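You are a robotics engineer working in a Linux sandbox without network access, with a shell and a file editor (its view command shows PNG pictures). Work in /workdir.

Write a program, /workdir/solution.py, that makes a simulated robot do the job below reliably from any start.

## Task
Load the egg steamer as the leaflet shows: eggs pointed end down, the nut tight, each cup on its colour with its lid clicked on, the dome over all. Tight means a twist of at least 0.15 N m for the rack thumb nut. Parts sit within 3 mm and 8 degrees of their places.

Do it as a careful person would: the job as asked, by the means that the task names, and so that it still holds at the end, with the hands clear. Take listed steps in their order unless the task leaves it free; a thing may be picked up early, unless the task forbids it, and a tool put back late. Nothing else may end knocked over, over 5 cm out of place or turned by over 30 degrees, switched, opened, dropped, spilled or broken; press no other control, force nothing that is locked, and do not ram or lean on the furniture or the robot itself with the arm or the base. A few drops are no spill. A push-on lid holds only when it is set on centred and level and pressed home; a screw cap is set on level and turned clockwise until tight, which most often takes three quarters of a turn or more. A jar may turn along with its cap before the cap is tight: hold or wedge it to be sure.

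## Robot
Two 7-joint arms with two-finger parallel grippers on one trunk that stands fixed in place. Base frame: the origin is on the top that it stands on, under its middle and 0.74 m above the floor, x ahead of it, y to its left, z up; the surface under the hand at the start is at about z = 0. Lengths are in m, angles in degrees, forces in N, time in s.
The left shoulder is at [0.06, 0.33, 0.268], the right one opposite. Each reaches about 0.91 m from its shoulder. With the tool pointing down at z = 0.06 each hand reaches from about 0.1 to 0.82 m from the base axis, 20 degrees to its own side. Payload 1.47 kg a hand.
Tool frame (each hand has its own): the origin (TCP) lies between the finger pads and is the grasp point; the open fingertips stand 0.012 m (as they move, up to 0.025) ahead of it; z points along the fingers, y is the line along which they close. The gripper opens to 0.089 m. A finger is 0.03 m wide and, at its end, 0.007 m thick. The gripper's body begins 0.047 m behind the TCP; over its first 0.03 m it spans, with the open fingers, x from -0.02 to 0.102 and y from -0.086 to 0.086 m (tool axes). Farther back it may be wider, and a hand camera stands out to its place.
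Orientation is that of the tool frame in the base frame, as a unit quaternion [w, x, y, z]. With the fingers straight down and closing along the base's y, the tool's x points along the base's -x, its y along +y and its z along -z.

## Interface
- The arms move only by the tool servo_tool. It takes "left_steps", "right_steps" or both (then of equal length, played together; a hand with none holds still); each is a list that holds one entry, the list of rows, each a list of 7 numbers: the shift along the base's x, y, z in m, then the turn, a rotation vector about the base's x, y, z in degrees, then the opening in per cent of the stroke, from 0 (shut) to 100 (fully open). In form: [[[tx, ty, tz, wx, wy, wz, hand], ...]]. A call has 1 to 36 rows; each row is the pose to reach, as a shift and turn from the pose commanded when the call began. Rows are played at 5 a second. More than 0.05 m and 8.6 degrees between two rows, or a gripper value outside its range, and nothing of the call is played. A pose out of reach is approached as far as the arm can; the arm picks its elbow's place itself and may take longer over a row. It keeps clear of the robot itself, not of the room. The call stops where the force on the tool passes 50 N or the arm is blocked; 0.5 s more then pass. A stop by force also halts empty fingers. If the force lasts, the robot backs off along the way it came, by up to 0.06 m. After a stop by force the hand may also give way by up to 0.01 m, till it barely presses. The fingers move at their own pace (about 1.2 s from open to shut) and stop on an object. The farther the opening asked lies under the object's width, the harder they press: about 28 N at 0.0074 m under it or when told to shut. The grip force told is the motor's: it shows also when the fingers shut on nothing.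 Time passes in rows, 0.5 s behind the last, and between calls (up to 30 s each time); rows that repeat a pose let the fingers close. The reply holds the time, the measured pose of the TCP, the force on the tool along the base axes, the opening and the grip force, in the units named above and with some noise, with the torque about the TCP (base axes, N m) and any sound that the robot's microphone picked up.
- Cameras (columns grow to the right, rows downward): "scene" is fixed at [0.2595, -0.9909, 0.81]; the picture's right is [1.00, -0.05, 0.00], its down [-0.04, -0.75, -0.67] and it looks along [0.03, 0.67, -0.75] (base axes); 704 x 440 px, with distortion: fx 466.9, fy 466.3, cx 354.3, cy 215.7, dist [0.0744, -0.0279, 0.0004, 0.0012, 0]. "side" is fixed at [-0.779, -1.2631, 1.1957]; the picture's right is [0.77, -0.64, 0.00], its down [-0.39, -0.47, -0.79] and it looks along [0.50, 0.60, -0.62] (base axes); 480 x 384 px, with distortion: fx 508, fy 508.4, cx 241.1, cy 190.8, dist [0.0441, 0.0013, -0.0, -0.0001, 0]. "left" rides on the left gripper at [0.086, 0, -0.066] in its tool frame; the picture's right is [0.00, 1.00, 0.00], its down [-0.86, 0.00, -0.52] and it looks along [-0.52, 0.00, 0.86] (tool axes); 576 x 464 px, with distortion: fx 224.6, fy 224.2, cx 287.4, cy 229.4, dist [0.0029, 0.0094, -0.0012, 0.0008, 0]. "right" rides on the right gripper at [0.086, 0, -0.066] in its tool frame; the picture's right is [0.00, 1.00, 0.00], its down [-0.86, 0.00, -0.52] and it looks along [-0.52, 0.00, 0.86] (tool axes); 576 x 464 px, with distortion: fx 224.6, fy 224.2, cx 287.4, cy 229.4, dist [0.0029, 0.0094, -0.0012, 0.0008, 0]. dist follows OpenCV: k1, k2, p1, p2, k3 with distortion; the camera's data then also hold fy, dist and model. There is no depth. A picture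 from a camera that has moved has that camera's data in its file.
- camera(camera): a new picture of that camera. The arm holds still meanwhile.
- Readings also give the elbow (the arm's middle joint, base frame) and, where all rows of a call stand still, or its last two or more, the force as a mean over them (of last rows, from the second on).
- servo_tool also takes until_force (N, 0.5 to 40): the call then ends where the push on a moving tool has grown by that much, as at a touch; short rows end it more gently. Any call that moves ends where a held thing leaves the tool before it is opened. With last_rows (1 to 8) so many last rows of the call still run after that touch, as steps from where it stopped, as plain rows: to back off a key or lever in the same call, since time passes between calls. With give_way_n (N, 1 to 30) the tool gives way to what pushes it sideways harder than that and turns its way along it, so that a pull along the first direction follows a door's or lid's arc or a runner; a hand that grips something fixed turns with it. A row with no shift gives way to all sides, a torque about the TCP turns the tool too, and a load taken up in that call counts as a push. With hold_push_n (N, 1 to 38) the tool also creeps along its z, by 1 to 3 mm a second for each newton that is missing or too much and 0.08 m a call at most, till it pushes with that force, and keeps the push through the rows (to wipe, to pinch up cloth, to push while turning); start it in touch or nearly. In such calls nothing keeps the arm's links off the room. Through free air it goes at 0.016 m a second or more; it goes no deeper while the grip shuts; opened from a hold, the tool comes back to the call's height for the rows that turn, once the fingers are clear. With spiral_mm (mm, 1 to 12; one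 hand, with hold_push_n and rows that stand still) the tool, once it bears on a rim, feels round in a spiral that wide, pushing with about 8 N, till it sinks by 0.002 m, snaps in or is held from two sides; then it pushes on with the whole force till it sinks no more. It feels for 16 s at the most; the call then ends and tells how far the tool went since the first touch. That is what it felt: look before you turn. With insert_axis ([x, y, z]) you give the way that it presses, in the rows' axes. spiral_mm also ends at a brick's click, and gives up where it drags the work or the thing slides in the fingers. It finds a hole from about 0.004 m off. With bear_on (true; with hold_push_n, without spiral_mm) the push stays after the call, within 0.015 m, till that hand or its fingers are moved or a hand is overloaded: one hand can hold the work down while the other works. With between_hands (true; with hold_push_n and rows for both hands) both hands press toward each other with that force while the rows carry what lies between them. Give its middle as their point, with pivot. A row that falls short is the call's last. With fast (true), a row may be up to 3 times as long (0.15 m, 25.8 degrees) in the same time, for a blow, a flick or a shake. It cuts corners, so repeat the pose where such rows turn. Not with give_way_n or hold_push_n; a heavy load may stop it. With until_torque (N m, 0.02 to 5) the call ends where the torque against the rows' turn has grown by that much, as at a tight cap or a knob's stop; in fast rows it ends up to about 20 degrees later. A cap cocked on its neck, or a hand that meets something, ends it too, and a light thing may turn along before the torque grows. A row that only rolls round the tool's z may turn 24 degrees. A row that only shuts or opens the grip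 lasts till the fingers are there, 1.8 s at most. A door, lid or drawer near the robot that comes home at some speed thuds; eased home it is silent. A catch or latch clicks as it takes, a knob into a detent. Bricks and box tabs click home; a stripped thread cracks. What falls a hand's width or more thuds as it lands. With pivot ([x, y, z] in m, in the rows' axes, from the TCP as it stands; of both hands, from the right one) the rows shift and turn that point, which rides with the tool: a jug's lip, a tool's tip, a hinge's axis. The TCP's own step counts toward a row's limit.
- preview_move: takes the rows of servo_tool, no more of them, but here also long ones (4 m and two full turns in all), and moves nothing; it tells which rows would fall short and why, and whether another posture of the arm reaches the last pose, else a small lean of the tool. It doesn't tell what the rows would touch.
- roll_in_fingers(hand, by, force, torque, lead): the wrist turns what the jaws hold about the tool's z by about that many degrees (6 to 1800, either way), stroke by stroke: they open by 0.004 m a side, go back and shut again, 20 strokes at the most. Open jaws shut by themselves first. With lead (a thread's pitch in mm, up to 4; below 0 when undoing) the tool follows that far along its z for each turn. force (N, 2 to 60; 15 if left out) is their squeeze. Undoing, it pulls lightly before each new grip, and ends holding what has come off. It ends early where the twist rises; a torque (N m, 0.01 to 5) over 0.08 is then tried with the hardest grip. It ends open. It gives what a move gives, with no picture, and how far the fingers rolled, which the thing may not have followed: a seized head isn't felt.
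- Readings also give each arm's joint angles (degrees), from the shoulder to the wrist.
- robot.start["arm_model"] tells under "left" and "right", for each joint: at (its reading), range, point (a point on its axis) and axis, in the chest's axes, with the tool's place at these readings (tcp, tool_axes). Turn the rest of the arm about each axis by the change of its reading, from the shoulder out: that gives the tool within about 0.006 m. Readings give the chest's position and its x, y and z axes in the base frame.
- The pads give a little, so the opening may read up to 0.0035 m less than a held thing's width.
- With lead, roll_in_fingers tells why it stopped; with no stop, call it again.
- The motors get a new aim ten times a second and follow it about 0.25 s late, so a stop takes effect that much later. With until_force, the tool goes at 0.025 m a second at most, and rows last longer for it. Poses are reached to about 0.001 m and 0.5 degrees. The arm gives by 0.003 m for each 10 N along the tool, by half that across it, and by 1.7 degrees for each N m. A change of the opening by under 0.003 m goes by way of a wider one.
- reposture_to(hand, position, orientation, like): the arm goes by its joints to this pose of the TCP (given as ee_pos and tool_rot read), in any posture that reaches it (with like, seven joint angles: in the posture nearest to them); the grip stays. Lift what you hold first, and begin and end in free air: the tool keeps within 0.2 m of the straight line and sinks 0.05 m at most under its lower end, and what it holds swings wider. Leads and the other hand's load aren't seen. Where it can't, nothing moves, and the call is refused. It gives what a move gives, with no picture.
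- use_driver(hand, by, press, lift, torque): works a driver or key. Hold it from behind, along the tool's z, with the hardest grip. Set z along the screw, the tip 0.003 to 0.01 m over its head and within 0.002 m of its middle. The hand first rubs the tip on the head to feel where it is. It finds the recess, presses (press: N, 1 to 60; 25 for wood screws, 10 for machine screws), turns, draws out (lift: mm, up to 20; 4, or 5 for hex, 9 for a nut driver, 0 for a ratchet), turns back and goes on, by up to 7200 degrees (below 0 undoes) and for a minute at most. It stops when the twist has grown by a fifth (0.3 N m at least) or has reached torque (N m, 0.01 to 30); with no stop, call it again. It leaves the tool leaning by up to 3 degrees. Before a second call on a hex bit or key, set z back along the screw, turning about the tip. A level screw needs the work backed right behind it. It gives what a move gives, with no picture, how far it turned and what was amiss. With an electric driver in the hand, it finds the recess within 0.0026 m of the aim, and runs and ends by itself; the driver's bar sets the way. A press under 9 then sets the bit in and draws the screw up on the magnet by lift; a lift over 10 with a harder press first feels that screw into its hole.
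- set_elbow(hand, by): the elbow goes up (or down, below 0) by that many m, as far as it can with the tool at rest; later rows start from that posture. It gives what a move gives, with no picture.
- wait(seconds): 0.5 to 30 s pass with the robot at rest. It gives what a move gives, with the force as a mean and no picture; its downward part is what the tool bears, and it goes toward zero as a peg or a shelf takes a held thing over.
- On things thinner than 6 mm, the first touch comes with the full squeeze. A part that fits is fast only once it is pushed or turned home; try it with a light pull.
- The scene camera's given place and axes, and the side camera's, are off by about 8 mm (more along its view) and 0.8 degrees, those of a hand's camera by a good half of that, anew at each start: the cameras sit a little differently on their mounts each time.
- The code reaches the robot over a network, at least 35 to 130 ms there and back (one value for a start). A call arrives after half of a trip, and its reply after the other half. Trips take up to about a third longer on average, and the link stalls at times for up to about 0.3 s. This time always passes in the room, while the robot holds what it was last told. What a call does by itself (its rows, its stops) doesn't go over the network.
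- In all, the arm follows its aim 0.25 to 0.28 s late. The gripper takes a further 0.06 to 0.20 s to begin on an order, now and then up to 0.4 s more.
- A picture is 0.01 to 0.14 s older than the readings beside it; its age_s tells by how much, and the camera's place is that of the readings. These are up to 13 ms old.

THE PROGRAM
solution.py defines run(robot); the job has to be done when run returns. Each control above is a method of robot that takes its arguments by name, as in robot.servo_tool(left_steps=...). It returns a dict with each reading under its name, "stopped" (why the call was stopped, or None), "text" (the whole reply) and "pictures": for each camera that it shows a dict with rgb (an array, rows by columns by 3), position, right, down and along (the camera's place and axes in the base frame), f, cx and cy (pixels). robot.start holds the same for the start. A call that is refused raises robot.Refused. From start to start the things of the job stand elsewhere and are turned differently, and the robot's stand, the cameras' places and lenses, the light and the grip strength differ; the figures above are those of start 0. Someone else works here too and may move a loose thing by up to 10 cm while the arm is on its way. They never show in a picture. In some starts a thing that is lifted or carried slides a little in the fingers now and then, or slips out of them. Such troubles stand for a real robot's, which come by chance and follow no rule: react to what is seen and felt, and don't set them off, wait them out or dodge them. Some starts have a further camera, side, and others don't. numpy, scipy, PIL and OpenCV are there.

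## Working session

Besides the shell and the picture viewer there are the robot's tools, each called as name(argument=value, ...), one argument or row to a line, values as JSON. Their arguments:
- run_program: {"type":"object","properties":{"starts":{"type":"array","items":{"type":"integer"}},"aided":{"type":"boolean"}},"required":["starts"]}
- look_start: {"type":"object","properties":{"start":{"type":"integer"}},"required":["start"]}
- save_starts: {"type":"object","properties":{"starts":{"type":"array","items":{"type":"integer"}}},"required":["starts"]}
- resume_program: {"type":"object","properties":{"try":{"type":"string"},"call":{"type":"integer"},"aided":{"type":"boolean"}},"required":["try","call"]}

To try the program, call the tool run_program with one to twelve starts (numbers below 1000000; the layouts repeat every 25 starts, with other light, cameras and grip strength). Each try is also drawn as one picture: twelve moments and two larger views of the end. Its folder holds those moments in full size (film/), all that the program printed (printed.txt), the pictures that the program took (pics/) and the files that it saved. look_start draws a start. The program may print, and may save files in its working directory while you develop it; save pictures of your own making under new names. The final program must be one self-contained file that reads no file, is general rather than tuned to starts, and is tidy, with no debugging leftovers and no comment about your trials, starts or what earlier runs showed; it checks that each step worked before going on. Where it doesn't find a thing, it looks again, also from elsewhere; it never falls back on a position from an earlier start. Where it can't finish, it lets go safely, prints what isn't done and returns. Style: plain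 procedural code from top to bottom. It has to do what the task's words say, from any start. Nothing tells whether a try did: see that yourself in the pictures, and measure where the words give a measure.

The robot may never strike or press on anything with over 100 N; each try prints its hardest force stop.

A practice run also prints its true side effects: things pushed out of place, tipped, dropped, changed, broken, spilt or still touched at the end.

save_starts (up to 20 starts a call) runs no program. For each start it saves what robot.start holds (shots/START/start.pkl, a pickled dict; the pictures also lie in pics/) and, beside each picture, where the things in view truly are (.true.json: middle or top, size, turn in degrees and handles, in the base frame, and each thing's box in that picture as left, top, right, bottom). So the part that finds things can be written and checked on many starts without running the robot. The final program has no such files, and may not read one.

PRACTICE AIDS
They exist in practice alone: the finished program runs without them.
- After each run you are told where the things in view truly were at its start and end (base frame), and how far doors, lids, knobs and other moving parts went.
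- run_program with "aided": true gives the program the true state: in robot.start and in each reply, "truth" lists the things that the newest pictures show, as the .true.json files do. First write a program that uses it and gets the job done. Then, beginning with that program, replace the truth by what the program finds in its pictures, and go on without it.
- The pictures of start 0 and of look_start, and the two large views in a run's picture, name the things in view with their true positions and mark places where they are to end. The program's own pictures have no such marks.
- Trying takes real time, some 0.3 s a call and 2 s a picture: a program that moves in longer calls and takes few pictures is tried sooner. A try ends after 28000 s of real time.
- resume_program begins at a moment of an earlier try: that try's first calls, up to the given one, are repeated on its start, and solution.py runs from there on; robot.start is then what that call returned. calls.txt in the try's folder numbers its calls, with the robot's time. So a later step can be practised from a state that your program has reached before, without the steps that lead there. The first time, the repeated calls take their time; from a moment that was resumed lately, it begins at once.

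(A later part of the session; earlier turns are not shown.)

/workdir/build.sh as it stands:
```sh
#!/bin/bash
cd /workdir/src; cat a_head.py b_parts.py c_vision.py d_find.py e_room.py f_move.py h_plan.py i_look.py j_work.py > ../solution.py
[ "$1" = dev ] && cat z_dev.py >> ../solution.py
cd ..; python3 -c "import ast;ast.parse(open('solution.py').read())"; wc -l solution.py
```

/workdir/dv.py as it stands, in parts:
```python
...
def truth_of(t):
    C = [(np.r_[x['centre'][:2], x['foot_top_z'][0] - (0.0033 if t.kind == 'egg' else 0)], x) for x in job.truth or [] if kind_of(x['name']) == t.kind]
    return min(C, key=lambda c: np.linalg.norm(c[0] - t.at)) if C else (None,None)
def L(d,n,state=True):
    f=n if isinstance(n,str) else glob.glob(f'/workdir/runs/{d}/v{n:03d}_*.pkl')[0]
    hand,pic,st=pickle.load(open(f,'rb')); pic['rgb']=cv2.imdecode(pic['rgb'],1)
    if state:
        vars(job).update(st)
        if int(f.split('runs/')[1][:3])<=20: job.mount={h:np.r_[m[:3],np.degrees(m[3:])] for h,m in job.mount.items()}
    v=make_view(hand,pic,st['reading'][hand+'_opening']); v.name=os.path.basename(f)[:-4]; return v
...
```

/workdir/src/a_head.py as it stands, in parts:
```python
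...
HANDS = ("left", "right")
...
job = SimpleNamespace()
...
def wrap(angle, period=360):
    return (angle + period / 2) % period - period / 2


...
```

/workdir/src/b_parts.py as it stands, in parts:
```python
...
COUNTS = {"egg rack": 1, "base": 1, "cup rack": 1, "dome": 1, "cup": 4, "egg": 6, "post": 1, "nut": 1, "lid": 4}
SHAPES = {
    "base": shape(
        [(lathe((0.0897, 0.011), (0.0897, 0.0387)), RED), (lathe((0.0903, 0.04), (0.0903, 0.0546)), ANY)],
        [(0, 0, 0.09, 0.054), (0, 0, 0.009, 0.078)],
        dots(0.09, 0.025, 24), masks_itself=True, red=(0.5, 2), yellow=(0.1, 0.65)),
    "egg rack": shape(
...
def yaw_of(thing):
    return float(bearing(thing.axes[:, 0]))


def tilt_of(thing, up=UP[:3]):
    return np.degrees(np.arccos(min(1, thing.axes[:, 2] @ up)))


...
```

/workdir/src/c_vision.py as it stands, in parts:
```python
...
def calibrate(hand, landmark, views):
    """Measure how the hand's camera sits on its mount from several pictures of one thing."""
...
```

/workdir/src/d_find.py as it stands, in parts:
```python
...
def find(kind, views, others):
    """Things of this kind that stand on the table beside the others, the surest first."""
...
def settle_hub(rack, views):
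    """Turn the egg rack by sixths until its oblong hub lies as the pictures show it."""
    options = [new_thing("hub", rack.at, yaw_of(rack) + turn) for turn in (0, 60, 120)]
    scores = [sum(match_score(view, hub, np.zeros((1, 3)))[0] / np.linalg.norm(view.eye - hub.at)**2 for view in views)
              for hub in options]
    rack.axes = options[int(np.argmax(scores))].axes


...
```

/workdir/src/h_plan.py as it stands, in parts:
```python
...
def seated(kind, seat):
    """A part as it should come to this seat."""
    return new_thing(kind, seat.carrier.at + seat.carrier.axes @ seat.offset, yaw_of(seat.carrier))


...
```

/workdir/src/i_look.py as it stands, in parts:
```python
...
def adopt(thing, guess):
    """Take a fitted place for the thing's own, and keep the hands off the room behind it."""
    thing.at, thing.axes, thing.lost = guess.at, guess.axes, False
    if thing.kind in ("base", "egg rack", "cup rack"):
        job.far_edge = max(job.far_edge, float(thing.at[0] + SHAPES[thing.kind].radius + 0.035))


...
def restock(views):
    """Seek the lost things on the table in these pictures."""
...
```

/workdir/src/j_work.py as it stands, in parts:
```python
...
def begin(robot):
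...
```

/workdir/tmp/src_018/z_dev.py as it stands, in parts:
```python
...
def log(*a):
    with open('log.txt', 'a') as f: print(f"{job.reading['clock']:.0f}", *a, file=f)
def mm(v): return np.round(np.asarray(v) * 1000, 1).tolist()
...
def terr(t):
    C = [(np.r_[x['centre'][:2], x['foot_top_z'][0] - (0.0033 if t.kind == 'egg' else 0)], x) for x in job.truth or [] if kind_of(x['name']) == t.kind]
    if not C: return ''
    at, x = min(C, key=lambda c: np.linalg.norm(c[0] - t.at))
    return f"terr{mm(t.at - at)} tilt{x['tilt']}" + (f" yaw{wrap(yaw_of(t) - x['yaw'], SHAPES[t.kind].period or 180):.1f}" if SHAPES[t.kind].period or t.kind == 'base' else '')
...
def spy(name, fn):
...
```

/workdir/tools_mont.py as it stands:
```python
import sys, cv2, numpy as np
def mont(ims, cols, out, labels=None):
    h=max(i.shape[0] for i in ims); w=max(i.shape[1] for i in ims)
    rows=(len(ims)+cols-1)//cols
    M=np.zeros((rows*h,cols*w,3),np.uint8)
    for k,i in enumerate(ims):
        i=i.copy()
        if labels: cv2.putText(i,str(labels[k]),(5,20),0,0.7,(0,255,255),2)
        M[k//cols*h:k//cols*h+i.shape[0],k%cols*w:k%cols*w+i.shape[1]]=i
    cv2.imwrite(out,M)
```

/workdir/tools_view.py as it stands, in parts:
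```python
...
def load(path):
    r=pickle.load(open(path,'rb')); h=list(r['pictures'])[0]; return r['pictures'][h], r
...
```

```bash
cd /workdir && cat src/h_plan* src/i_look*
```

```text
# ---------------------------------------------------------------- planning

def grip(widths, squeeze, low, leans, depth):
    """How a part is gripped and set in.

    Widths are those across its sides, one for a round part. The fingers are asked to close by the
    squeeze beyond that, with their tips so low over its foot and the hand leaning within these
    limits. Depth is how far above its seat the part begins to meet it.
    """
    return SimpleNamespace(widths=widths, squeeze=squeeze, low=low, leans=leans, depth=depth)


# In the leaflet's order.
GRIPS = {
    "egg rack": grip((0.019, 0.026), 0.019, 0.0095, (-20, 20), 0.038),
    "egg": grip((0.0424,), 0.0058, 0.0245, (-20, 20), 0.012),
    "post": grip((0.019, 0.0256), 0.019, 0.027, (-25, 30), 0.018),
    "cup rack": grip((0.019, 0.026), 0.019, 0.013, (-25, 20), 0.034),
    "nut": grip((0.0256,), 0.019, 0.003, (-25, 30), 0.008),
    "cup": grip((0.0455,), 0.0045, 0.011, (-20, 35), 0.007),
    "lid": grip((0.053,), 0.006, 0.002, (-15, 25), 0.007),
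    "dome": grip((0.0316,), 0.019, 0.13, (-10, 10), 0.008),
}
# What carries each part, where on that its seats lie, and how high.
SEATS = {
    "egg rack": ("base", [0], 0.04), "egg": ("egg rack", EGG_SEATS, 0), "post": ("base", [0], 0.06),
    "cup rack": ("post", [0], 0.048), "nut": ("post", [0], 0.074), "cup": ("cup rack", CUP_SEATS, 0.0043),
    "lid": ("cup", [0], 0.0232), "dome": ("base", [0], 0.046),
}
SPARE = 0.008


def in_steamer(*kinds):
    return [thing for thing in job.things if thing.seat and (thing.kind in kinds or not kinds)]


def free_seats(kind):
    """The empty places for this kind of part: what carries each, where on that it lies, and its colour."""
    carrier, offsets, height = SEATS[kind]
    return [SimpleNamespace(carrier=thing, index=k, offset=offset + height * UP[:3],
                            colour=CUP_COLOURS[k] if kind == "cup" else None)
            for thing in in_steamer(carrier) for k, offset in enumerate(offsets)
            if not any(part.seat.carrier is thing and part.seat.index == k for part in in_steamer(kind))]


def seated(kind, seat):
    """A part as it should come to this seat."""
    return new_thing(kind, seat.carrier.at + seat.carrier.axes @ seat.offset, yaw_of(seat.carrier))


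def on_seat(thing, seat):
    off = (thing.at - seat.carrier.at) @ seat.carrier.axes - seat.offset
    return flat_length(off) < 0.003 and -0.008 < off[2] < 0.002 and tilt_of(thing, seat.carrier.axes[:, 2]) < 5


def grip_poses(thing, width, turns, leans):
    """Poses that hold the thing, with the hand turned and leaning so against the thing's own axes."""
    tip, sine, cosine = fingertip(width), np.sin(np.radians(leans)), np.cos(np.radians(leans))
    out, up = (tip - 0.014 * cosine) * sine, GRIPS[thing.kind].low + tip * cosine + 0.013 * np.abs(sine)
    at = thing.at + turned(np.stack([out, 0 * out, up], -1), turns) @ thing.axes.T
    axes = thing.axes @ tool_axes(np.stack([0 * up, 0 * up, 0 * up, turns, leans], -1))
    at[..., 2] = np.maximum(at[..., 2], 0.002 - tip * axes[..., 2, 2] + 0.013 * np.abs(axes[..., 2, 0]))
    return as_pose(at, axes)


def drawn_back(poses):
    """Poses from which the camera sees what the fingers are about to grip."""
    back = 0.05 * tool_axes(poses)[..., 2]
    return poses + 0.025 * UP - np.concatenate([back, 0 * back[..., :2]], -1)


def held_over(poses, part):
    """Poses raised so far that a part, from its seat, hangs above all that is in the steamer."""
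    top = solids_of(in_steamer())[:, 4].max()
    return poses + UP * max(0.05, top + 0.02 - part.at[2])


def grip_costs(thing, width, options, taking):
    """For each hand: what it costs to take the thing from where it is, or to leave it there, in each of these ways.

    The fingers can only close level, so a tilted thing has to be gripped across its tilt.
    """
    poses, points = grip_poses(thing, width, *options.T), hand_points(width + SPARE)
    solids = obstacles(None if "rack" in thing.kind else thing)
    solids = solids[flat_length(solids[:, :2] - thing.at[:2]) > 0.01]
    raised = [poses + 0.025 * UP, drawn_back(poses)] if taking else [held_over(poses, thing)]
    askew = np.degrees(np.abs(toward(options[:, 0] + 90) @ thing.axes[2]))
    awkward = (askew / 4)**2 + (poses[:, 4] / 35)**2 + 2 * BARRED * ((askew > 7) | (np.abs(poses[:, 4]) > 66))
    costs = {hand: awkward + np.max([strain_cost(hand, each) for each in [poses] + raised], axis=0) for hand in HANDS}
    usable = np.minimum(*costs.values()) < BARRED
    room = squeeze_cost(clearance(points, poses[usable], solids)[0], 0.006)
    room += squeeze_cost(clearance(points, raised[-1][usable], solids)[0], 0.012)
    for hand, cost in costs.items():
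        cost[usable] += room
        for plan in job.failed:
            unlike = wrap(options - [plan.take if taking else plan.leave, plan.lean]) / [30, 15]
            cost += (plan.hand == hand) * np.exp(-(unlike**2).sum(1))
    return costs


def plans_for(thing, seat):
    """For each hand and each pair of sides: the best way to take this thing and to set it on this seat."""
    way, tilt, plans = GRIPS[thing.kind], 5 * round(tilt_of(thing) / 5), []
    leans = np.arange(max(way.leans[0] - tilt, -65), min(way.leans[1] + tilt, 50) + 1, 5)
    for side, width in enumerate(way.widths):
        turns = 90 * side + np.arange(0, 360, 180 if SHAPES[thing.kind].period else 6)
        takes = grip_costs(thing, width, grid(turns, leans), True)
        leaves = grip_costs(seated(thing.kind, seat), width, grid(turns, leans), False)
        for hand in HANDS:
            take, leave = (costs[hand].reshape(len(turns), len(leans)) for costs in (takes, leaves))
            totals = take.min(0) + leave.min(0) + 0.3 * (hand != job.hand) + 0.2 * side
            k = totals.argmin()
            plans.append(SimpleNamespace(cost=totals[k], thing=thing, seat=seat, hand=hand, width=width, lean=leans[k],
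                                         take=turns[take[:, k].argmin()], leave=turns[leave[:, k].argmin()]))
    return plans


def best_plan(kind):
    """Which part of this kind goes to which seat next, by which hand, and how the hand is turned at both ends.

    A part that lies askew in the steamer comes first. Cups go in by opposite pairs, which keeps
    their rack level, and the seats near a shoulder are filled while there is still room round them.
    """
    things = [thing for thing in job.things if thing.kind == kind and not thing.seat]
    things = [thing for thing in things if overlaps(thing, [job.base])] or things
    begun = [thing.colour for thing in in_steamer(kind)]
    for seat in sorted(free_seats(kind), key=lambda seat: (
            seat.colour not in begun, min(flat_length(seated(kind, seat).at - at) for at in SHOULDER.values()))):
        plans = [plan for thing in things if thing.colour == seat.colour for plan in plans_for(thing, seat)]
        if any(plan.cost < BARRED for plan in plans):
            return min(plans, key=lambda plan: plan.cost)
    raise Trouble("no hand can both take it and set it in")


# ----------------------------------------------------------------- looking

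def look(hand):
    picture = job.robot.camera(camera=hand)["pictures"][hand]
    if hand not in job.balance:
        job.balance[hand] = 120 / np.median(picture["rgb"][:260].reshape(-1, 3), axis=0)
    return make_view(hand, picture, job.reading[hand + "_opening"])


def from_side(target, yaw, out, height, turns=0.0, leans=0.0):
    """Poses with the camera so far out from a spot and so high over it, and the hand turned and leaning so."""
    poses = np.stack(np.broadcast_arrays(*target + toward(yaw) * out + height * UP[:3], yaw + turns, leans), -1)
    poses[..., :3] -= tool_axes(poses) @ CAMERA_AT
    return poses


def look_at(target, yaw, out, height):
    """A list with a picture of a spot from this side, or an empty one if no hand gets there."""
    turns, leans = grid([0, -15, 15, -30, 30], [-20, -10, 0, 10, 20]).T
    poses = from_side(target, yaw, out, height, turns, leans)
    askew = (turns / 40)**2 + ((np.degrees(np.arctan2(out, height)) - leans - 30) / 20)**2
    costs = np.array([hazard(hand, poses, hand_points(STROKE), obstacles()) + askew + 0.3 * (hand != job.hand)
                      for hand in HANDS])
    if costs.min() > 4:
        return []
    side, best = np.unravel_index(costs.argmin(), costs.shape)
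    take_turn(HANDS[side], STROKE)
    travel(job.hand, poses[best])
    return [look(job.hand)]


def survey(twist):
    """Pictures of the whole table from above, with the wrists turned so far."""
    views = []
    for hand, stations in (("right", ((0.33, -10), (0.33, 25), (0.33, -45), (0.33, -80))),
                           ("left", ((0.33, -60), (0.45, -75), (0.33, -25), (0.33, 10)))):
        take_turn(hand, STROKE)
        for radius, heading in stations:
            travel(hand, from_polar(hand, [radius, heading, 0.3, twist, -10]))
            views.append(look(hand))
    return views


def adopt(thing, guess):
    """Take a fitted place for the thing's own, and keep the hands off the room behind it."""
    thing.at, thing.axes, thing.lost = guess.at, guess.axes, False
    if thing.kind in ("base", "egg rack", "cup rack"):
        job.far_edge = max(job.far_edge, float(thing.at[0] + SHAPES[thing.kind].radius + 0.035))


def measure_cameras():
    """Survey the table and measure both hand cameras' mounts on the egg rack. Returns the pictures taken."""
    rack = next(thing for thing in job.things if thing.kind == "egg rack")
    for twist in (0, 70, -70):
        rack.lost = True
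        views = survey(twist)
        for guess in find("egg rack", views, [])[:1]:
            adopt(rack, guess)
            for hand, sign in (("left", 1), ("right", -1)):
                take_turn(hand, STROKE)
                heading = bearing(rack.at - SHOULDER[hand])
                for turn, out, height, lean in ((125, 0.11, 0.19, 0), (45, 0.04, 0.235, -20),
                                                (-45, 0.11, 0.19, 0), (-125, 0.11, 0.19, 0)):
                    travel(hand, from_side(rack.at, heading + sign * turn, out, height, leans=lean))
                    views.append(look(hand))
            job.calibrated = all(calibrate(hand, rack, [view for view in views if view.hand == hand]) for hand in HANDS)
            if job.calibrated:
                settle_hub(rack, views)
                return views
    raise Trouble("the egg rack is not seen well enough to measure the cameras on it")


def move_steamer(shift, turn=0.0):
    stack = in_steamer()
    for thing, guess in zip(stack, moved(stack, shift, (0, 0, turn), job.base.at)):
        adopt(thing, guess)


def relocate(thing, guess):
    """Take a found place for the thing's own. The base takes its load along, and its panel has to be read anew."""
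    if thing is job.base:
        move_steamer((guess.at - thing.at) * [1, 1, 0])
        job.panel_read = False
    else:
        adopt(thing, guess)


def restock(views):
    """Seek the lost things on the table in these pictures."""
    for kind in COUNTS:
        lost = [thing for thing in job.things if thing.kind == kind and thing.lost]
        for thing, guess in zip(lost, find(kind, views, known()) if lost else ()):
            relocate(thing, guess)
            if kind == "egg rack":
                settle_hub(thing, views)
            if kind == "cup rack":
                settle_rings(thing, views)
            if kind == "cup":
                thing.colour = cup_colour(thing, views)
                thing.lost = thing.colour is None


def study(thing):
    """Look from three sides at the place where a thing was last, and find how it stands or lies there or near by."""
    views, heading = [], bearing(thing.at - SHOULDER[job.hand])
    for turn in (0, 100, -100, 50, -50, 180):
        if len(views) < 3:
            views += look_at(thing.at, heading + turn, 0.12, 0.19 + SHAPES[thing.kind].radius)
    spots = [thing.at] + list(likely_spots(thing.kind, views, known(thing), thing.at)[:4]) if views else []
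    if views and thing is not job.base and overlaps(thing, [job.base]):
        spots += [seated(thing.kind, seat).at for seat in free_seats(thing.kind)]
    guess, match = find_askew(thing, views, spots)
    thing.lost = True
    if match > 0.45:
        relocate(thing, guess)


def find_lost(views=()):
    """Find what is lost: in these pictures, else round where it was last seen, else in new surveys."""
    views = list(views)
    if views:
        restock(views)
    for thing in job.things:
        if thing.lost and thing.at.any():
            study(thing)
    for twist in (70, -70, 0):
        if len(known()) < len(job.things):
            views = views[-16:] + survey(twist)
            restock(views)
    if len(known()) < len(job.things):
        job.vain_searches += 1
        raise Trouble("not found: " + ", ".join(thing.kind for thing in job.things if thing.lost))


def read_panel():
    """Learn how the base is turned, and with it its oblong spigot, from where its panel lies."""
    for yaw in (160, 180, 205, 135, 230, 90, 270, 45, 315, 0):
        for view in look_at(job.base.at, yaw, 0.21, 0.23):
            track_steamer(view)
            panel = panel_bearing(job.base, view)
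            if panel is not None:
                move_steamer(0, panel + 90 - yaw_of(job.base))
                job.panel_read = True
                return
    raise Trouble("the base's panel is not seen")


def confirm(thing, view, least_match):
    """Check that a thing is still near its place. Returns it as the picture shows it."""
    guess, match, _ = sighting(thing, view)
    if match < least_match:
        thing.lost = True
        raise Trouble("it is not where it was seen last")
    return guess


def check_neighbours(thing, view):
    """Check that the loose things round this one are still in their places, as far as the picture shows them."""
    for other in known(thing):
        if not other.seat and flat_length(other.at - thing.at) < 0.22:
            _, match, share = sighting(other, view)
            if share > 0.7 and match < 0.2:
                other.lost = True
                raise Trouble(f"the {other.kind} beside it has moved")


def rocked(tier, angle):
    """The upper tier, upright on the base's spigot and then rocked so far about the long side of its post."""
    (post,) = [thing for thing in tier if thing.kind == "post"]
    upright = new_thing("post", job.base.at + SEATS["post"][2] * UP[:3], yaw_of(post))
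    turn = Rotation.from_rotvec(angle * upright.axes[:, 0], degrees=True) * Rotation.from_matrix(upright.axes @ post.axes.T)
    return moved(tier, upright.at - post.at, turn.as_rotvec(degrees=True), post.at)


def track_steamer(view):
    """Check that the steamer is still in its place, and see how its upper tier leans, which sits with some play."""
    tier = in_steamer("post", "cup rack", "nut", "cup", "lid") if in_steamer("cup rack") else []
    lower = in_steamer("base", "egg rack", "egg") if tier else in_steamer()
    loose = [thing for thing in known() if not thing.seat and thing.kind != "dome"]
    fitted, match, share = fit(lower, [view], slack(0.003, 0.003, yaw=2 * (len(lower) > 1)), loose + tier)
    for thing, guess in zip(lower, fitted) if match > 0.45 else ():
        adopt(thing, guess)
    if tier:
        fitted, tier_match, _ = best_fit([rocked(tier, angle) for angle in (0, -4, 4)], [view],
                                         slack(0.001, 0.001, 0.0003, 1.5, 1.5, 2), loose,
                                         job.base.at + SEATS["post"][2] * UP[:3])
        for thing, guess in zip(tier, fitted) if tier_match > 0.35 else ():
            adopt(thing, guess)
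        match = max(match, tier_match)
    if match < 0.2 and share > 0.25:
        job.base.lost = True
        raise Trouble("the steamer is not where it was seen last")
```

```bash
cd /workdir && cat src/j_work* src/z_dev.py dv.py ed.py ctx.sh
```

```text
# ---------------------------------------------------------------- handling

def pick_up(plan):
    """Look at the thing from near by, lower the fingers round it, grip it and lift it a little."""
    hand, thing = plan.hand, plan.thing
    take_turn(hand, plan.width + SPARE)
    travel(hand, drawn_back(grip_poses(thing, plan.width, plan.take, plan.lean)))
    view = look(hand)
    adopt(thing, confirm(thing, view, 0.35))
    check_neighbours(thing, view)
    if thing.kind == "cup" and cup_colour(thing, [view]) not in (None, thing.colour):
        thing.colour = cup_colour(thing, [view])
        raise Trouble("it is of the other colour")
    pose = grip_poses(thing, plan.width, plan.take, plan.lean)
    if feel_to(hand, pose + 0.025 * UP) or feel_to(hand, pose):
        thing.lost = True
        raise Trouble("the fingers met something on their way down")
    home_in(hand, pose)
    if flat_length(confirm(thing, look(hand), 0.25).at - thing.at) > 0.003:
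        thing.lost = True
        raise Trouble("it has shifted")
    asked = plan.width - GRIPS[thing.kind].squeeze
    set_fingers(hand, asked)
    width = job.reading[hand + "_opening"]
    if not max(plan.width - 0.004, asked + 0.0008) < width < plan.width + 0.003:
        set_fingers(hand, plan.width + SPARE)
        thing.lost = True
        raise Trouble("the fingers did not close on it")
    job.load = SimpleNamespace(hand=hand, thing=thing, width=plan.width, least_width=(width + asked) / 2,
                               taken=pose_of(hand))
    note_grasp(squared_up(thing, plan))
    feel_to(hand, job.load.taken + 0.025 * UP, force=20)


def squared_up(thing, plan):
    """The thing as the closing fingers leave it: midway between them and square to them."""
    at, axes = tool_frame(plan.hand)
    across = axes[:, 1]
    turn = np.degrees(np.cross(thing.axes @ toward(plan.take - 90), across))
    (thing,) = moved([thing], 0, turn, at)
    return moved([thing], across * (across @ (at - thing.at)))[0]


def note_grasp(guess):
    """Keep where the held thing is, in the frame of the tool."""
    at, axes = tool_frame(job.load.hand)
    underside = np.concatenate([dots(SHAPES[guess.kind].radius * k / 3, 0, 8 * k) for k in (1, 2, 3)])
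    job.load.at, job.load.axes = (guess.at - at) @ axes, axes.T @ guess.axes
    job.load.points = job.load.at + underside @ job.load.axes.T


def follow_load():
    at, axes = tool_frame(job.load.hand)
    job.load.thing.at, job.load.thing.axes = at + axes @ job.load.at, axes @ job.load.axes


def seating_pose(part, pose):
    """The pose near this one that puts the held thing where the part should stand, level and turned like it."""
    pose, up = pose.copy(), job.load.axes[:, 2]
    pose[4] = np.degrees(np.arctan2(-up[0], -up[2]))
    if SHAPES[part.kind].period:
        pose[3] += wrap(yaw_of(part) - bearing(tool_axes(pose) @ job.load.axes[:, 0]), 180)
    pose[:3] = part.at - tool_axes(pose) @ job.load.at
    return pose


def insert(hand, kind, goal):
    """Lower the held part until it is felt to rest. Returns whether it has come down to its seat."""
    mouth, home = goal + UP * (GRIPS[kind].depth + 0.005), goal[2] + min(0.004, 0.4 * GRIPS[kind].depth)
    if not feel_to(hand, mouth):
        home_in(hand, mouth)
    for force in {"egg": (3, 5), "lid": (12, 12)}.get(kind, (4, 9)):
        touched = feel_to(hand, goal - 0.01 * UP, force, step=0.0015)
        if "snap" in job.heard or touched and pose_of(hand)[2] < home and kind != "lid":
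            return True
    if touched and kind not in ("egg", "cup", "lid"):
        play(hand, np.tile(pose_of(hand), (3, 1)), hold_push_n=8, spiral_mm=4, insert_axis=[0, 0, -1])
    return touched and pose_of(hand)[2] < home


def release():
    hand, width = job.load.hand, job.load.width
    follow_load()
    job.load = None
    set_fingers(hand, width + SPARE)


def set_down(plan):
    """Carry the held thing over its seat, see how both lie, set it in and let go."""
    hand, thing, carrier = plan.hand, plan.thing, plan.seat.carrier
    for _ in range(3):
        part = seated(thing.kind, plan.seat)
        over = held_over(seating_pose(part, grip_poses(part, plan.width, plan.leave, plan.lean)), part)
        travel(hand, over)
        view = look(hand)
        follow_load()
        guess, match = fit_held(thing, view)
        if match > 0.35:
            note_grasp(guess)
            follow_load()
        track_steamer(view)
        if carrier.kind == "cup":
            (guess,), match, _ = fit([carrier], [view], level_slack("cup", 0.001), known(carrier))
            adopt(carrier, guess if match > 0.45 else carrier)
        job.heard = ""
        goal = seating_pose(seated(thing.kind, plan.seat), over)
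        if insert(hand, thing.kind, goal):
            release()
        feel_to(hand, np.r_[goal[:2], over[2], goal[3:]], force=20)
        if not job.load:
            return
    job.panel_read = False
    raise Trouble("it does not go into its seat")


def check_seated(thing, seat):
    """See that the thing stands on its seat. Where one picture leaves a doubt, study it from several sides."""
    view = look(job.hand)
    take_seat(thing, seat, (0, 0))
    try:
        track_steamer(view)
    finally:
        thing.seat = None
    freedom = slack(0.0015, 0.0015, 0.001, 3, 3, 3 if SHAPES[thing.kind].period else 0)
    (guess,), match, _ = fit([thing], [view], freedom, known(thing), reaches=(6, 4, 2.5, 1.5, 1.5))
    adopt(thing, guess)
    if match < 0.5 or not on_seat(thing, seat):
        study(thing)
    if thing.lost or not on_seat(thing, seat):
        raise Trouble("it is not seen on its seat")
    turn = wrap(yaw_of(thing) - yaw_of(seat.carrier), 180) if SHAPES[thing.kind].period else 0
    take_seat(thing, seat, ((thing.at - seat.carrier.at) @ seat.carrier.axes - seat.offset)[:2], turn)


def take_seat(thing, seat, off, turn=0.0):
    """Count the thing as part of the steamer, so far off the middle of its seat and turned so on it."""
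    thing.at = seat.carrier.at + seat.carrier.axes @ (seat.offset + [*off, 0])
    thing.axes, thing.seat = seat.carrier.axes @ turned(np.eye(3), turn).T, seat


def upright_over(thing, height, opening, twists):
    """Bring a hand, pointing straight down, over a thing in the steamer. Returns its pose with the TCP so high on it."""
    options = []
    for hand in HANDS:
        poses = np.array([[*thing.at + height * UP[:3], bearing(thing.at - SHOULDER[hand]) + twist, 0] for twist in twists])
        costs = np.maximum(strain_cost(hand, poses), strain_cost(hand, poses + 0.05 * UP)) + 0.3 * (hand != job.hand)
        options.append((costs.min(), hand, poses[costs.argmin()]))
    _, hand, pose = min(options)
    take_turn(hand, opening)
    travel(hand, pose + 0.05 * UP)
    track_steamer(look(hand))
    return np.r_[thing.at + height * UP[:3], pose[3:]]


def click_lid(lid):
    """Press on the middle of a lid with the shut fingertips. If it does not click, it has to be set on anew."""
    pose = upright_over(lid, 0.0103 + fingertip(0), 0, (0, 45, -45))
    feel_to(job.hand, pose + 0.014 * UP)
    feel_to(job.hand, pose - 0.01 * UP, force=20, step=0.001)
    feel_to(job.hand, pose + 0.05 * UP, force=20)
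    if "snap" not in job.heard:
        lid.seat, lid.lost = None, True
        raise Trouble("it does not click on")


def tighten_nut(nut):
    """Screw the nut down until the wrist feels more than the twist that counts as tight."""
    (rack,), (width,) = in_steamer("cup rack"), GRIPS["nut"].widths
    pose = upright_over(nut, 0.004 + fingertip(width), width + SPARE, (0,))
    hand = job.hand
    if feel_to(hand, pose):
        raise Trouble("the fingers met something on their way down")
    home_in(hand, pose)
    for _ in range(6):
        stopped = command("roll_in_fingers", hand=hand, by=1080, force=15, torque=0.25, lead=1)
        if stopped:
            break
    set_fingers(hand, width + SPARE)
    feel_to(hand, np.r_[pose_of(hand)[:2], pose[2] + 0.05, pose_of(hand)[3:]], force=20)
    view = look(hand)
    track_steamer(view)
    start = search([nut], [view], 0.008, ways=nut.axes[None, :, 2])
    (guess,), match, _ = fit(start, [view], slack(0.0005, 0.0005, 0.003), known(nut))
    adopt(nut, guess)
    if match < 0.35:
        study(nut)
    if nut.lost or not on_seat(nut, nut.seat):
        nut.seat = None
        raise Trouble("the nut has come off its post")
    if "torque asked" not in stopped:
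        raise Trouble(stopped or "the nut turns without coming tight")
    if nut.at[2] > rack.at[2] + 0.023:
        raise Trouble("the nut is stuck before it is down on the rack")


def put_back():
    """Bring a held thing back over the place that it was taken from."""
    if job.load:
        travel(job.hand, job.load.taken + 0.025 * UP)


def let_go():
    """Lower a held thing straight down until it rests and release it. Lift the hand clear."""
    hand = job.hand
    if job.load:
        feel_to(hand, pose_of(hand) - UP * (pose_of(hand)[2] - job.load.taken[2] + 0.01), force=4, step=0.002)
        job.load.thing.lost = True
        release()
    if pose_of(hand)[2] < 0.25:
        feel_to(hand, pose_of(hand) + 0.025 * UP, force=20)


def install(kind):
    """Bring one more part of this kind to its seat. Returns that part."""
    plan = best_plan(kind)
    job.failed.append(plan)
    pick_up(plan)
    set_down(plan)
    if kind == "lid":
        take_seat(plan.thing, plan.seat, (0, 0))
    else:
        check_seated(plan.thing, plan.seat)
    return plan.thing


# ----------------------------------------------------------------- the job

def begin(robot):
    job.robot, job.reading, job.heard = robot, robot.start, ""
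    job.hand, job.load, job.failed, job.vain_searches = "right", None, [], 0
    job.opening = {hand: STROKE for hand in HANDS}
    job.mount, job.balance = {hand: np.zeros(6) for hand in HANDS}, {}
    job.calibrated = job.panel_read = False
    job.tray, job.far_edge = np.empty((0, 5)), 0.4
    job.things = [new_thing(kind, np.zeros(3)) for kind, count in COUNTS.items() for _ in range(count)]
    for thing in job.things:
        thing.lost = True
    job.base = next(thing for thing in job.things if thing.kind == "base")
    job.base.seat = "table"


def steps_left():
    return [kind for kind in GRIPS for thing in job.things if thing.kind == kind and not thing.done]


def do_step(kind):
    """Set in and fasten one part, once the places of all things are known."""
    find_lost(() if job.calibrated else measure_cameras())
    if not len(job.tray):
        job.tray = np.array([[*egg.at[:2], 0.036, 0, 0.021] for egg in job.things if egg.kind == "egg"])
    if not job.panel_read:
        read_panel()
    thing = next((thing for thing in in_steamer(kind) if not thing.done), None) or install(kind)
    if kind == "nut":
        tighten_nut(thing)
    if kind == "lid" and "snap" not in job.heard:
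        click_lid(thing)
    thing.done, job.failed = True, []


def attempt(label, action, *arguments):
    """Do something and tell whether it went well."""
    try:
        action(*arguments)
    except (Trouble, job.robot.Refused) as trouble:
        print(f"{label}: {trouble}")
        return False
    return True


def run(robot):
    begin(robot)
    troubles = 0
    while steps_left() and troubles < 7 and job.vain_searches < 2:
        kind = steps_left()[0]
        if attempt(kind, do_step, kind):
            troubles = 0
        else:
            troubles += 1
            attempt("putting back", put_back)
            attempt("letting go", let_go)
    for hand in HANDS:
        attempt("parking", park, hand)
    print("Not done: " + ", ".join(steps_left()) if steps_left() else "The steamer is loaded.")


# ---- dev logging
import pickle, time, traceback, copy
def log(*a):
    with open('log.txt', 'a') as f: print(f"{job.reading['clock']:.0f}", *a, file=f)
def mm(v): return np.round(np.asarray(v) * 1000, 1).tolist()
NAMES={'egg steamer base':'base','egg rack':'egg rack','tier post':'post','cup rack':'cup rack','rack thumb nut':'nut','steamer dome':'dome','brown egg':'egg'}
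def kind_of(n): return NAMES.get(n) or ('lid' if 'lid' in n else 'cup' if 'cup' in n else None)
def terr(t):
    C = [(np.r_[x['centre'][:2], x['foot_top_z'][0] - (0.0033 if t.kind == 'egg' else 0)], x) for x in job.truth or [] if kind_of(x['name']) == t.kind]
    if not C: return ''
    at, x = min(C, key=lambda c: np.linalg.norm(c[0] - t.at))
    return f"terr{mm(t.at - at)} tilt{x['tilt']}" + (f" yaw{wrap(yaw_of(t) - x['yaw'], SHAPES[t.kind].period or 180):.1f}" if SHAPES[t.kind].period or t.kind == 'base' else '')
job.n = 0; job.truth = None; job.calls = 0
def look(hand):
    import inspect
    r = job.robot.camera(camera=hand); picture = r["pictures"][hand]; job.truth = r.get('truth'); job.calls += 1
    if hand not in job.balance:
        job.balance[hand] = 120 / np.median(picture["rgb"][:260].reshape(-1, 3), axis=0)
    who = inspect.stack()[1].function
    state = copy.deepcopy({k: v for k, v in vars(job).items() if k not in ('robot', 'reading')})
    state['reading'] = {k: v for k, v in job.reading.items() if k not in ('pictures', 'truth')}
    pic = dict(picture); pic['rgb'] = cv2.imencode('.png', picture['rgb'], [cv2.IMWRITE_PNG_COMPRESSION, 1])[1]
    pickle.dump((hand, pic, state), open(f'v{job.n:03d}_{who}.pkl', 'wb')); log('look', job.n, who, hand, 'call', job.calls); job.n += 1
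    return make_view(hand, picture, job.reading[hand + "_opening"])
def spy(name, fn):
    orig = globals()[name]
    def wrapped(*a, **k):
        try: r = orig(*a, **k)
        except Exception as e:
            if not getattr(e, 'told', 0): log('!!', name, type(e).__name__, e); e.told = 1
            raise
        fn(r, *a, **k); return r
    globals()[name] = wrapped
def _cmd(r, name, **k):
    job.calls += 1
    R = job.reading; h = k.get('hand') or ('left' if 'left_steps' in k else 'right')
    extra = [l[:130] for l in R['text'].split('\n') if ('reach' in l or not l.startswith(('left', 'right', 'chest', 'clock', 'head'))) and 'as much as was asked' not in l and not l.startswith('stops so far')]
    if name == 'set_elbow': log('   elbow', h, job.was, R[h + '_elbow'], R[h + '_joint angles']); return
    job.was = R[h + '_elbow'], R[h + '_joint angles']
    if extra or r or name != 'servo_tool': log('  ', name, h, R[h + '_ee_pos'], R[h + '_ft_force'], 'TOUCH' if 'as much as' in r else '', extra)
spy('command', _cmd)
spy('best_plan', lambda p, kind, *a: log('PLAN', kind, p.hand, 'lean', p.lean, 'w', p.width, 'take', p.take, 'leave', p.leave, f'cost {p.cost:.1f}', mm(p.thing.at), 'call', job.calls))
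spy('sighting', lambda r, t, v: log('   sight', t.kind, f'm{r[1]:.2f} s{r[2]:.2f}', 'd', mm(r[0].at - t.at), terr(r[0])) if (r[2] > .7 and r[1] < .35) or flat_length(t.at - v.tcp) < .045 else None)
spy('fit_held', lambda r, t, v, o: log('   held', t.kind, f'm{r[1]:.2f}', 'd', mm(r[0].at - t.at), f'tilt{np.degrees(np.arccos(min(1,r[0].axes[2,2]))):.1f}', terr(r[0])))
spy('calibrate', lambda r, h, l, v: log('calib', h, r, mm(job.mount[h])))
spy('restock', lambda r, *a: log('restock', r, [t.kind for t in job.things if t.lost]))
spy('read_panel', lambda r: log('panel', yaw_of(job.base), terr(job.base)))
spy('insert', lambda r, h, k, g: log('   insert', k, r, mm(pose_of(h)[:3] - g[:3]), job.heard))
spy('set_fingers', lambda r, h, o: log('   fingers', o, job.reading[h + '_opening'], job.reading[h + '_gripper_force']))
spy('check_seated', lambda r, t, s: log('   seated', t.kind, mm(t.at - seated(t.kind, s).at), terr(t)))
for _n in ('travel', 'play', 'pick_up', 'set_down', 'tighten_nut', 'click_lid', 'find_lost', 'measure_cameras', 'put_back', 'let_go'): spy(_n, lambda *a, **k: None)
_fit = fit
def fit(things, views, *a, **k):
    import sys
    r = _fit(things, views, *a, **k)
    if sys._getframe(1).f_code.co_name == 'track_steamer': log('   track', len(things), f'm{r[1]:.2f} s{r[2]:.2f}', mm(r[0][0].at - things[0].at), f'y{wrap(yaw_of(r[0][0]) - yaw_of(things[0])):.1f}', terr(r[0][0]))
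    if sys._getframe(1).f_code.co_name in ('tighten_nut','check_seated'): log('   fit', things[0].kind, f'm{r[1]:.2f} s{r[2]:.2f}', mm(r[0][0].at), terr(r[0][0]))
    return r
_run = run
def run(robot):
    try: _run(robot)
    except Exception: log(traceback.format_exc()); print(traceback.format_exc()[-600:])
    log('end')
import pickle, glob, os, time
for f in 'a_head b_parts c_vision d_find e_room f_move h_plan i_look j_work'.split(): exec(open(f'/workdir/src/{f}.py').read())
from tools_mont import mont
np.set_printoptions(precision=4,suppress=True,linewidth=170)
NAMES={'egg steamer base':'base','egg rack':'egg rack','tier post':'post','cup rack':'cup rack','rack thumb nut':'nut','steamer dome':'dome','brown egg':'egg'}
def kind_of(n): return NAMES.get(n) or ('lid' if 'lid' in n else 'cup' if 'cup' in n else None)
def mm(v): return np.round(np.asarray(v) * 1000, 1).tolist()
def truth_of(t):
    C = [(np.r_[x['centre'][:2], x['foot_top_z'][0] - (0.0033 if t.kind == 'egg' else 0)], x) for x in job.truth or [] if kind_of(x['name']) == t.kind]
    return min(C, key=lambda c: np.linalg.norm(c[0] - t.at)) if C else (None,None)
def L(d,n,state=True):
    f=n if isinstance(n,str) else glob.glob(f'/workdir/runs/{d}/v{n:03d}_*.pkl')[0]
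    hand,pic,st=pickle.load(open(f,'rb')); pic['rgb']=cv2.imdecode(pic['rgb'],1)
    if state:
        vars(job).update(st)
        if int(f.split('runs/')[1][:3])<=20: job.mount={h:np.r_[m[:3],np.degrees(m[3:])] for h,m in job.mount.items()}
    v=make_view(hand,pic,st['reading'][hand+'_opening']); v.name=os.path.basename(f)[:-4]; return v
def bgr(v): return np.ascontiguousarray(v.lens['rgb'][...,::-1])
def draw(v,things,zoom=3,others=(),reach=1.5,gamma=.8,box=None,pad=8):
    Ls=[outline(v,t,[o for o in list(things)+list(others) if o is not t]) for t in things]
    uv=np.concatenate([pixels(v,t.at+b@t.axes.T) for t in things for b,*_ in SHAPES[t.kind].edges])
    lo=np.clip(uv.min(0)-pad,0,[560,450]).astype(int); hi=np.clip(uv.max(0)+pad,lo+8,[576,464]).astype(int)
    if box: zoom=min(box/(hi-lo))
    im=(255*(v.lens['rgb'][lo[1]:hi[1],lo[0]:hi[0],::-1]/255.)**gamma).astype(np.uint8)
    im=cv2.resize(im,None,fx=zoom,fy=zoom,interpolation=cv2.INTER_CUBIC)
    for l in Ls:
        g,f=edge_gaps(v,l,reach)
        for q,ok in zip(pixels(v,l.points),f&(np.abs(g)<.8)): cv2.circle(im,tuple(np.round(((q-lo+.5)*zoom-.5)*16).astype(int)),16,(255,255,0) if ok else (255,0,255),-1,cv2.LINE_AA,4)
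    return im
def sub(f,a,b):
    f='/workdir/src/'+f+'.py'; s=open(f).read(); assert s.count(a)==1,(f,s.count(a),a); open(f,'w').write(s.replace(a,b))
def redef(f,name,new):
    import re
    f='/workdir/src/'+f+'.py'; s=open(f).read(); i=s.index(f'def {name}(')
    m=re.search(r'\n\n\n|\Z',s[i:]); open(f,'w').write(s[:i]+new.strip('\n')+s[i+m.start():])
#!/bin/bash
# ctx.sh run pattern before after max
grep -v '  elbow' runs/$1/log.txt | grep -m ${5:-1} -B${3:-6} -A${4:-2} -- "$2" | cut -c1-${W:-210}
```

```bash
cd /workdir && python3 - <<'E'
import re
s=open('src/z_dev.py').read()
s=s.replace("lambda r, t, v, o: log('   held'","lambda r, t, v: log('   held'")
s=s.replace("spy('restock', lambda r, *a: log('restock', r, [t.kind for t in job.things if t.lost]))","spy('restock', lambda r, *a: log('restock', [t.kind for t in job.things if t.lost]))\nspy('find_askew', lambda r, t, v, s: log('askew', t.kind, len(v), len(s), f'm{r[1]:.2f} tilt{tilt_of(r[0]):.0f}', mm(r[0].at), terr(r[0])))\nspy('on_seat', lambda r, t, s: log('   on_seat', t.kind, r, mm((t.at - s.carrier.at) @ s.carrier.axes - s.offset), f'tilt{tilt_of(t, s.carrier.axes[:, 2]):.1f}', terr(t)))")
s=s.replace("spy('check_seated', lambda r, t, s: log('   seated', t.kind, mm(t.at - seated(t.kind, s).at), terr(t)))\n","")
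s=s.replace("'put_back', 'let_go')","'put_back', 'let_go', 'check_seated', 'do_step')")
s=s.replace("in ('tighten_nut','check_seated')","in ('tighten_nut','check_seated','set_down')")
s=s.replace("_run = run","""_best_fit = best_fit
def best_fit(options, *a, **k):
    import sys
    r = _best_fit(options, *a, **k)
    if sys._getframe(1).f_code.co_name == 'track_steamer':
        rack = next(t for t in r[0] if t.kind == 'cup rack'); log('   tier', len(r[0]), f'm{r[1]:.2f} s{r[2]:.2f} tilt{tilt_of(rack):.1f}', terr(rack))
    return r
_run = run""")
open('src/z_dev.py','w').write(s)
E
./build.sh dev; ls runs | tail -30; ls runs/018_start1 | head -60 | tr '\n' ' '; cat dev_plan.py
```

```text
1571 solution.py
013_start3
013_start4
013_start5
013_start6
013_start7
013_start8
013_start9
014_start0
014_start3
014_start8
015_start0
015_start10
015_start3
015_start6
016_start3
017_start3
018_start1
018_start11
018_start12
018_start13
018_start2
018_start3
018_start4
018_start5
018_start6
018_start7
018_start8
018_start9
019_start3
020_start3
calls.txt film film.png log.txt pics printed.txt solution.py v000_survey.pkl v001_survey.pkl v002_survey.pkl v003_survey.pkl v004_survey.pkl v005_survey.pkl v006_survey.pkl v007_survey.pkl v008_measure_cameras.pkl v009_measure_cameras.pkl v010_measure_cameras.pkl v011_measure_cameras.pkl v012_measure_cameras.pkl v013_measure_cameras.pkl v014_measure_cameras.pkl v015_measure_cameras.pkl v016_look_at.pkl v017_pick_up.pkl v018_pick_up.pkl v019_set_down.pkl v020_check_seated.pkl v021_pick_up.pkl v022_pick_up.pkl v023_set_down.pkl v024_check_seated.pkl v025_pick_up.pkl v026_pick_up.pkl v027_set_down.pkl v028_check_seated.pkl v029_pick_up.pkl v030_pick_up.pkl v031_set_down.pkl v032_check_seated.pkl v033_pick_up.pkl v034_pick_up.pkl v035_set_down.pkl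 v036_check_seated.pkl v037_pick_up.pkl v038_pick_up.pkl v039_look_at.pkl v040_look_at.pkl v041_pick_up.pkl v042_pick_up.pkl v043_set_down.pkl v044_set_down.pkl v045_set_down.pkl v046_pick_up.pkl v047_pick_up.pkl v048_set_down.pkl v049_set_down.pkl v050_set_down.pkl v051_check_seated.pkl v052_look_at.pkl from dv import *
import json,sys
def layout(s):
    T=[]
    for f in glob.glob(f'/workdir/shots/{s}/pics/*.true.json'):
        J=json.load(open(f)); J=J if isinstance(J,list) else J['things']
        for t in J:
            k=kind_of(t['name'])
            if k and not any(o.kind==k and flat_length(o.at-np.array(t['centre']))<.01 for o in T):
                th=new_thing(k,[*t['centre'][:2],0],t['yaw'] if SHAPES[k].period or k=='base' else 0); th.colour=t['name'].split()[0] if k=='cup' else None; T.append(th)
    F=sorted(glob.glob(f'/workdir/runs/0*_start{s}/v*pick_up.pkl'))
    if F:
        T=[t for t in T if t.kind!='lid']+[new_thing('lid',t.at) for t in pickle.load(open(F[0],'rb'))[2]['things'] if t.kind=='lid']
    return T
def underside(thing):
    return thing.at + np.concatenate([dots(SHAPES[thing.kind].radius * k / 3, 0, 8 * k) for k in (1, 2, 3)])@thing.axes.T
def simulate(T,routes=True,only=None):
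    job.things=T; job.failed=[]; job.hand='left'
    job.base=base=[t for t in T if t.kind=='base'][0]; base.seat='table'
    job.tray=np.array([[*t.at[:2],.036,0,.021] for t in T if t.kind=='egg'])
    job.far_edge=float(max(t.at[0]+SHAPES[t.kind].radius for t in T if t.kind in('base','egg rack','cup rack')))+.035
    at={h:np.array(PARKED[h],float) for h in HANDS}; out=''; worst=0; rows=0
    def go(h,goal,pts,sol):
        nonlocal out,rows
        if not routes: return
        legs=route(h,at[h],to_polar(h,goal),pts,sol)
        P=np.concatenate([from_polar(h,at[h])[None],goal[None],*legs]); g,_=clearance(pts,P,sol); st=strain(h,P).max(); rows+=len(P)+3*len(legs)
        if g.min()<min(.008,g[0]-.002,g[1]-.002) or st>1 : out+=f'!route(g{g.min()*1e3:.0f},s{st:.2f})'
        at[h]=to_polar(h,goal)
    for kind in ['egg rack']+['egg']*6+['post','cup rack','nut']+['cup']*4+['lid']*4+['dome']:
        things=[t for t in T if t.kind==kind and not t.seat]
        if not things: continue
        try:
            if only and kind not in only: raise Trouble
            p=best_plan(kind)
        except Trouble as e:
            if not only or kind in only: out+=f' {kind}:FAIL'
            s=free_seats(kind); t=things[0]; s=[x for x in s if x.colour==t.colour][0]; q=seated(kind,s); t.at,t.axes,t.seat=q.at,q.axes,s; continue
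        h=p.hand; out+=f' {kind[0]+kind[-1]}:{h[0].upper()}{p.lean}/{p.cost:.1f}'
        if h!=job.hand: go(job.hand,from_polar(job.hand,PARKED[job.hand]),hand_points(.05),obstacles())
        job.hand=h; t=p.thing; q=seated(kind,p.seat)
        a=grip_poses(t,p.width,p.take,p.lean); b=grip_poses(q,p.width,p.leave,p.lean)
        go(h,drawn_back(a),hand_points(p.width+SPARE),obstacles())
        load=(underside(t)-a[:3])@tool_axes(a); at[h]=to_polar(h,a+.025*UP)
        go(h,held_over(b,q),np.r_[hand_points(p.width),load],obstacles(t))
        t.at,t.axes,t.seat=q.at,q.axes,p.seat
    return out+f' rows {rows}'
if __name__=='__main__':
    for s in sys.argv[2:]: t=time.time(); print(s,simulate(layout(int(s)),int(sys.argv[1])),f'{time.time()-t:.0f}s',flush=True)
```

```bash
cd /workdir && cat > t_survey.py <<'E'
from dv import *
import sys,json
def alltruth(d):
    T=[]
    for f in sorted(glob.glob(f'/workdir/runs/{d}/v0[01]*.pkl'))[:16]:
        for x in pickle.load(open(f,'rb'))[2]['truth'] or []:
            if not any(np.linalg.norm(np.array(x['centre'])-o['centre'])<.005 for o in T): T.append(x)
    return T
def test(d):
    F=sorted(glob.glob(f'/workdir/runs/{d}/v*.pkl'))
    st=pickle.load(open(F[15],'rb'))[2]
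    begin(SimpleNamespace(start=None)); job.balance=st['balance']; job.truth=alltruth(d)
    views=[L(d,f,False) for f in F[:16]]
    t0=time.time()
    rack=job.things[0]
    g=find('egg rack',views[:8],[])
    if not g: return print(d,'no rack')
    adopt(rack,g[0])
    ok=[calibrate(h,rack,[v for v in views if v.hand==h]) for h in HANDS]; job.calibrated=True
    settle_hub(rack,views); t1=time.time()
    restock(views)
    out=f'{d} {ok} {t1-t0:.0f}s {time.time()-t1:.0f}s lost {[t.kind for t in job.things if t.lost]}'
    for k in COUNTS:
        es=[]
        for t in job.things:
            if t.kind==k and not t.lost:
                at,x=truth_of(t)
                if at is None or (k=='lid' and np.linalg.norm(at-t.at)>.03): continue
                e=np.linalg.norm((at-t.at)[:2])*1e3; es.append(e)
                if SHAPES[k].period and abs(wrap(yaw_of(t)-x['yaw'],180))>3: out+=f' YAW {k} {wrap(yaw_of(t)-x["yaw"],180):.0f}'
                if k=='cup' and t.colour not in x['name']: out+=' COLOUR'
        if es: out+=f' {k}:{max(es):.1f}'
    print(out,flush=True)
for d in sys.argv[1:]: test(d)
E
export OMP_NUM_THREADS=1; ls -d runs/*/v015* | cut -d/ -f2 | tr '\n' ' '; (python3 t_survey.py 018_start{1,2,3,4,5,6} 015_start0 > tmp/a.txt 2>&1 &  python3 t_survey.py 018_start{7,8,9,11,12,13} 015_start10 > tmp/b.txt 2>&1; wait); cat tmp/a.txt tmp/b.txt
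```

```text
014_start0 014_start3 014_start8 015_start0 015_start10 015_start3 015_start6 018_start1 018_start11 018_start12 018_start13 018_start2 018_start3 018_start4 018_start5 018_start6 018_start7 018_start8 018_start9 
Still running in the background as job /tmp/bash_jobs.1000/37246e05f901 (pid 6412).
```

```bash
cd /workdir && cat tmp/a.txt tmp/b.txt; uptime; ps aux --sort=-%cpu | head -5
```

```text
018_start1 [np.True_, np.True_] 11s 73s lost [] egg rack:1.2 base:1.6 cup rack:0.9 dome:0.2 cup:0.6 egg:1.5 post:1.0 nut:0.6
018_start2 [np.True_, np.True_] 10s 70s lost [] egg rack:0.8 base:0.4 cup rack:1.2 dome:0.2 cup:1.5 egg:1.6 post:1.2 nut:0.7
018_start3 [np.True_, np.True_] 10s 68s lost [] egg rack:0.6 base:1.1 cup rack:0.4 dome:0.1 cup:1.5 egg:1.1 YAW post 4 post:1.0 nut:0.0
018_start4 [np.True_, np.True_] 10s 74s lost [] egg rack:0.1 base:0.2 cup rack:1.8 dome:1.3 cup:1.8 egg:1.2 post:0.5 nut:0.9
018_start5 [np.True_, np.True_] 10s 73s lost [] egg rack:0.4 base:1.2 cup rack:1.1 dome:1.2 cup:1.4 egg:1.3 post:1.1 nut:1.2
018_start6 [np.True_, np.True_] 10s 72s lost [] egg rack:0.1 base:0.3 cup rack:1.0 dome:0.1 cup:1.2 egg:1.3 post:0.7 nut:0.5
018_start7 [np.True_, np.True_] 11s 71s lost [] egg rack:0.3 base:1.0 cup rack:0.8 dome:0.8 cup:1.2 egg:0.9 YAW post -7 post:0.9 nut:0.7
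018_start8 [np.True_, np.True_] 11s 68s lost [] egg rack:0.3 base:1.1 cup rack:1.6 dome:1.2 cup:2.9 egg:1.3 post:1.3 nut:2.8
018_start9 [np.True_, np.True_] 10s 75s lost [] egg rack:0.4 base:0.2 cup rack:0.7 dome:0.1 cup:0.8 egg:1.2 post:0.6 nut:1.0
018_start11 [np.True_, np.True_] 10s 70s lost [] egg rack:0.4 base:0.5 cup rack:1.0 dome:0.5 cup:1.4 egg:0.7 post:0.3 nut:0.4
018_start12 [np.True_, np.True_] 10s 74s lost [] egg rack:0.6 base:0.6 cup rack:1.5 dome:0.7 cup:1.7 egg:1.4 post:0.6 nut:0.7
018_start13 [np.True_, np.True_] 10s 73s lost [] egg rack:0.4 base:1.0 cup rack:0.6 dome:0.7 cup:1.4 egg:0.9 post:0.5 nut:0.3
015_start10 [np.True_, np.True_] 10s 71s lost [] egg rack:0.4 base:0.9 cup rack:1.4 dome:0.5 cup:1.7 egg:1.0 post:0.5 nut:0.3
 01:52:25 up  6:50,  0 users,  load average: 2.20, 2.20, 1.34
USER       PID %CPU %MEM    VSZ   RSS TTY      STAT START   TIME COMMAND
root         1  0.6  0.3  68756 14028 ?        S<Ll Dec21   2:31 /process_api --firecracker-init --addr 0.0.0.0:2024 --max-ws-buffer-size 32768 --block-local-connections --log-vsock-port 5002 --control-vsock-port 5001 --listen-vsock-port 2024 --tcp-readiness-only --auth-required
root      6284  0.4  0.0      0     0 ?        I    01:38   0:03 [kdamond.0]
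```

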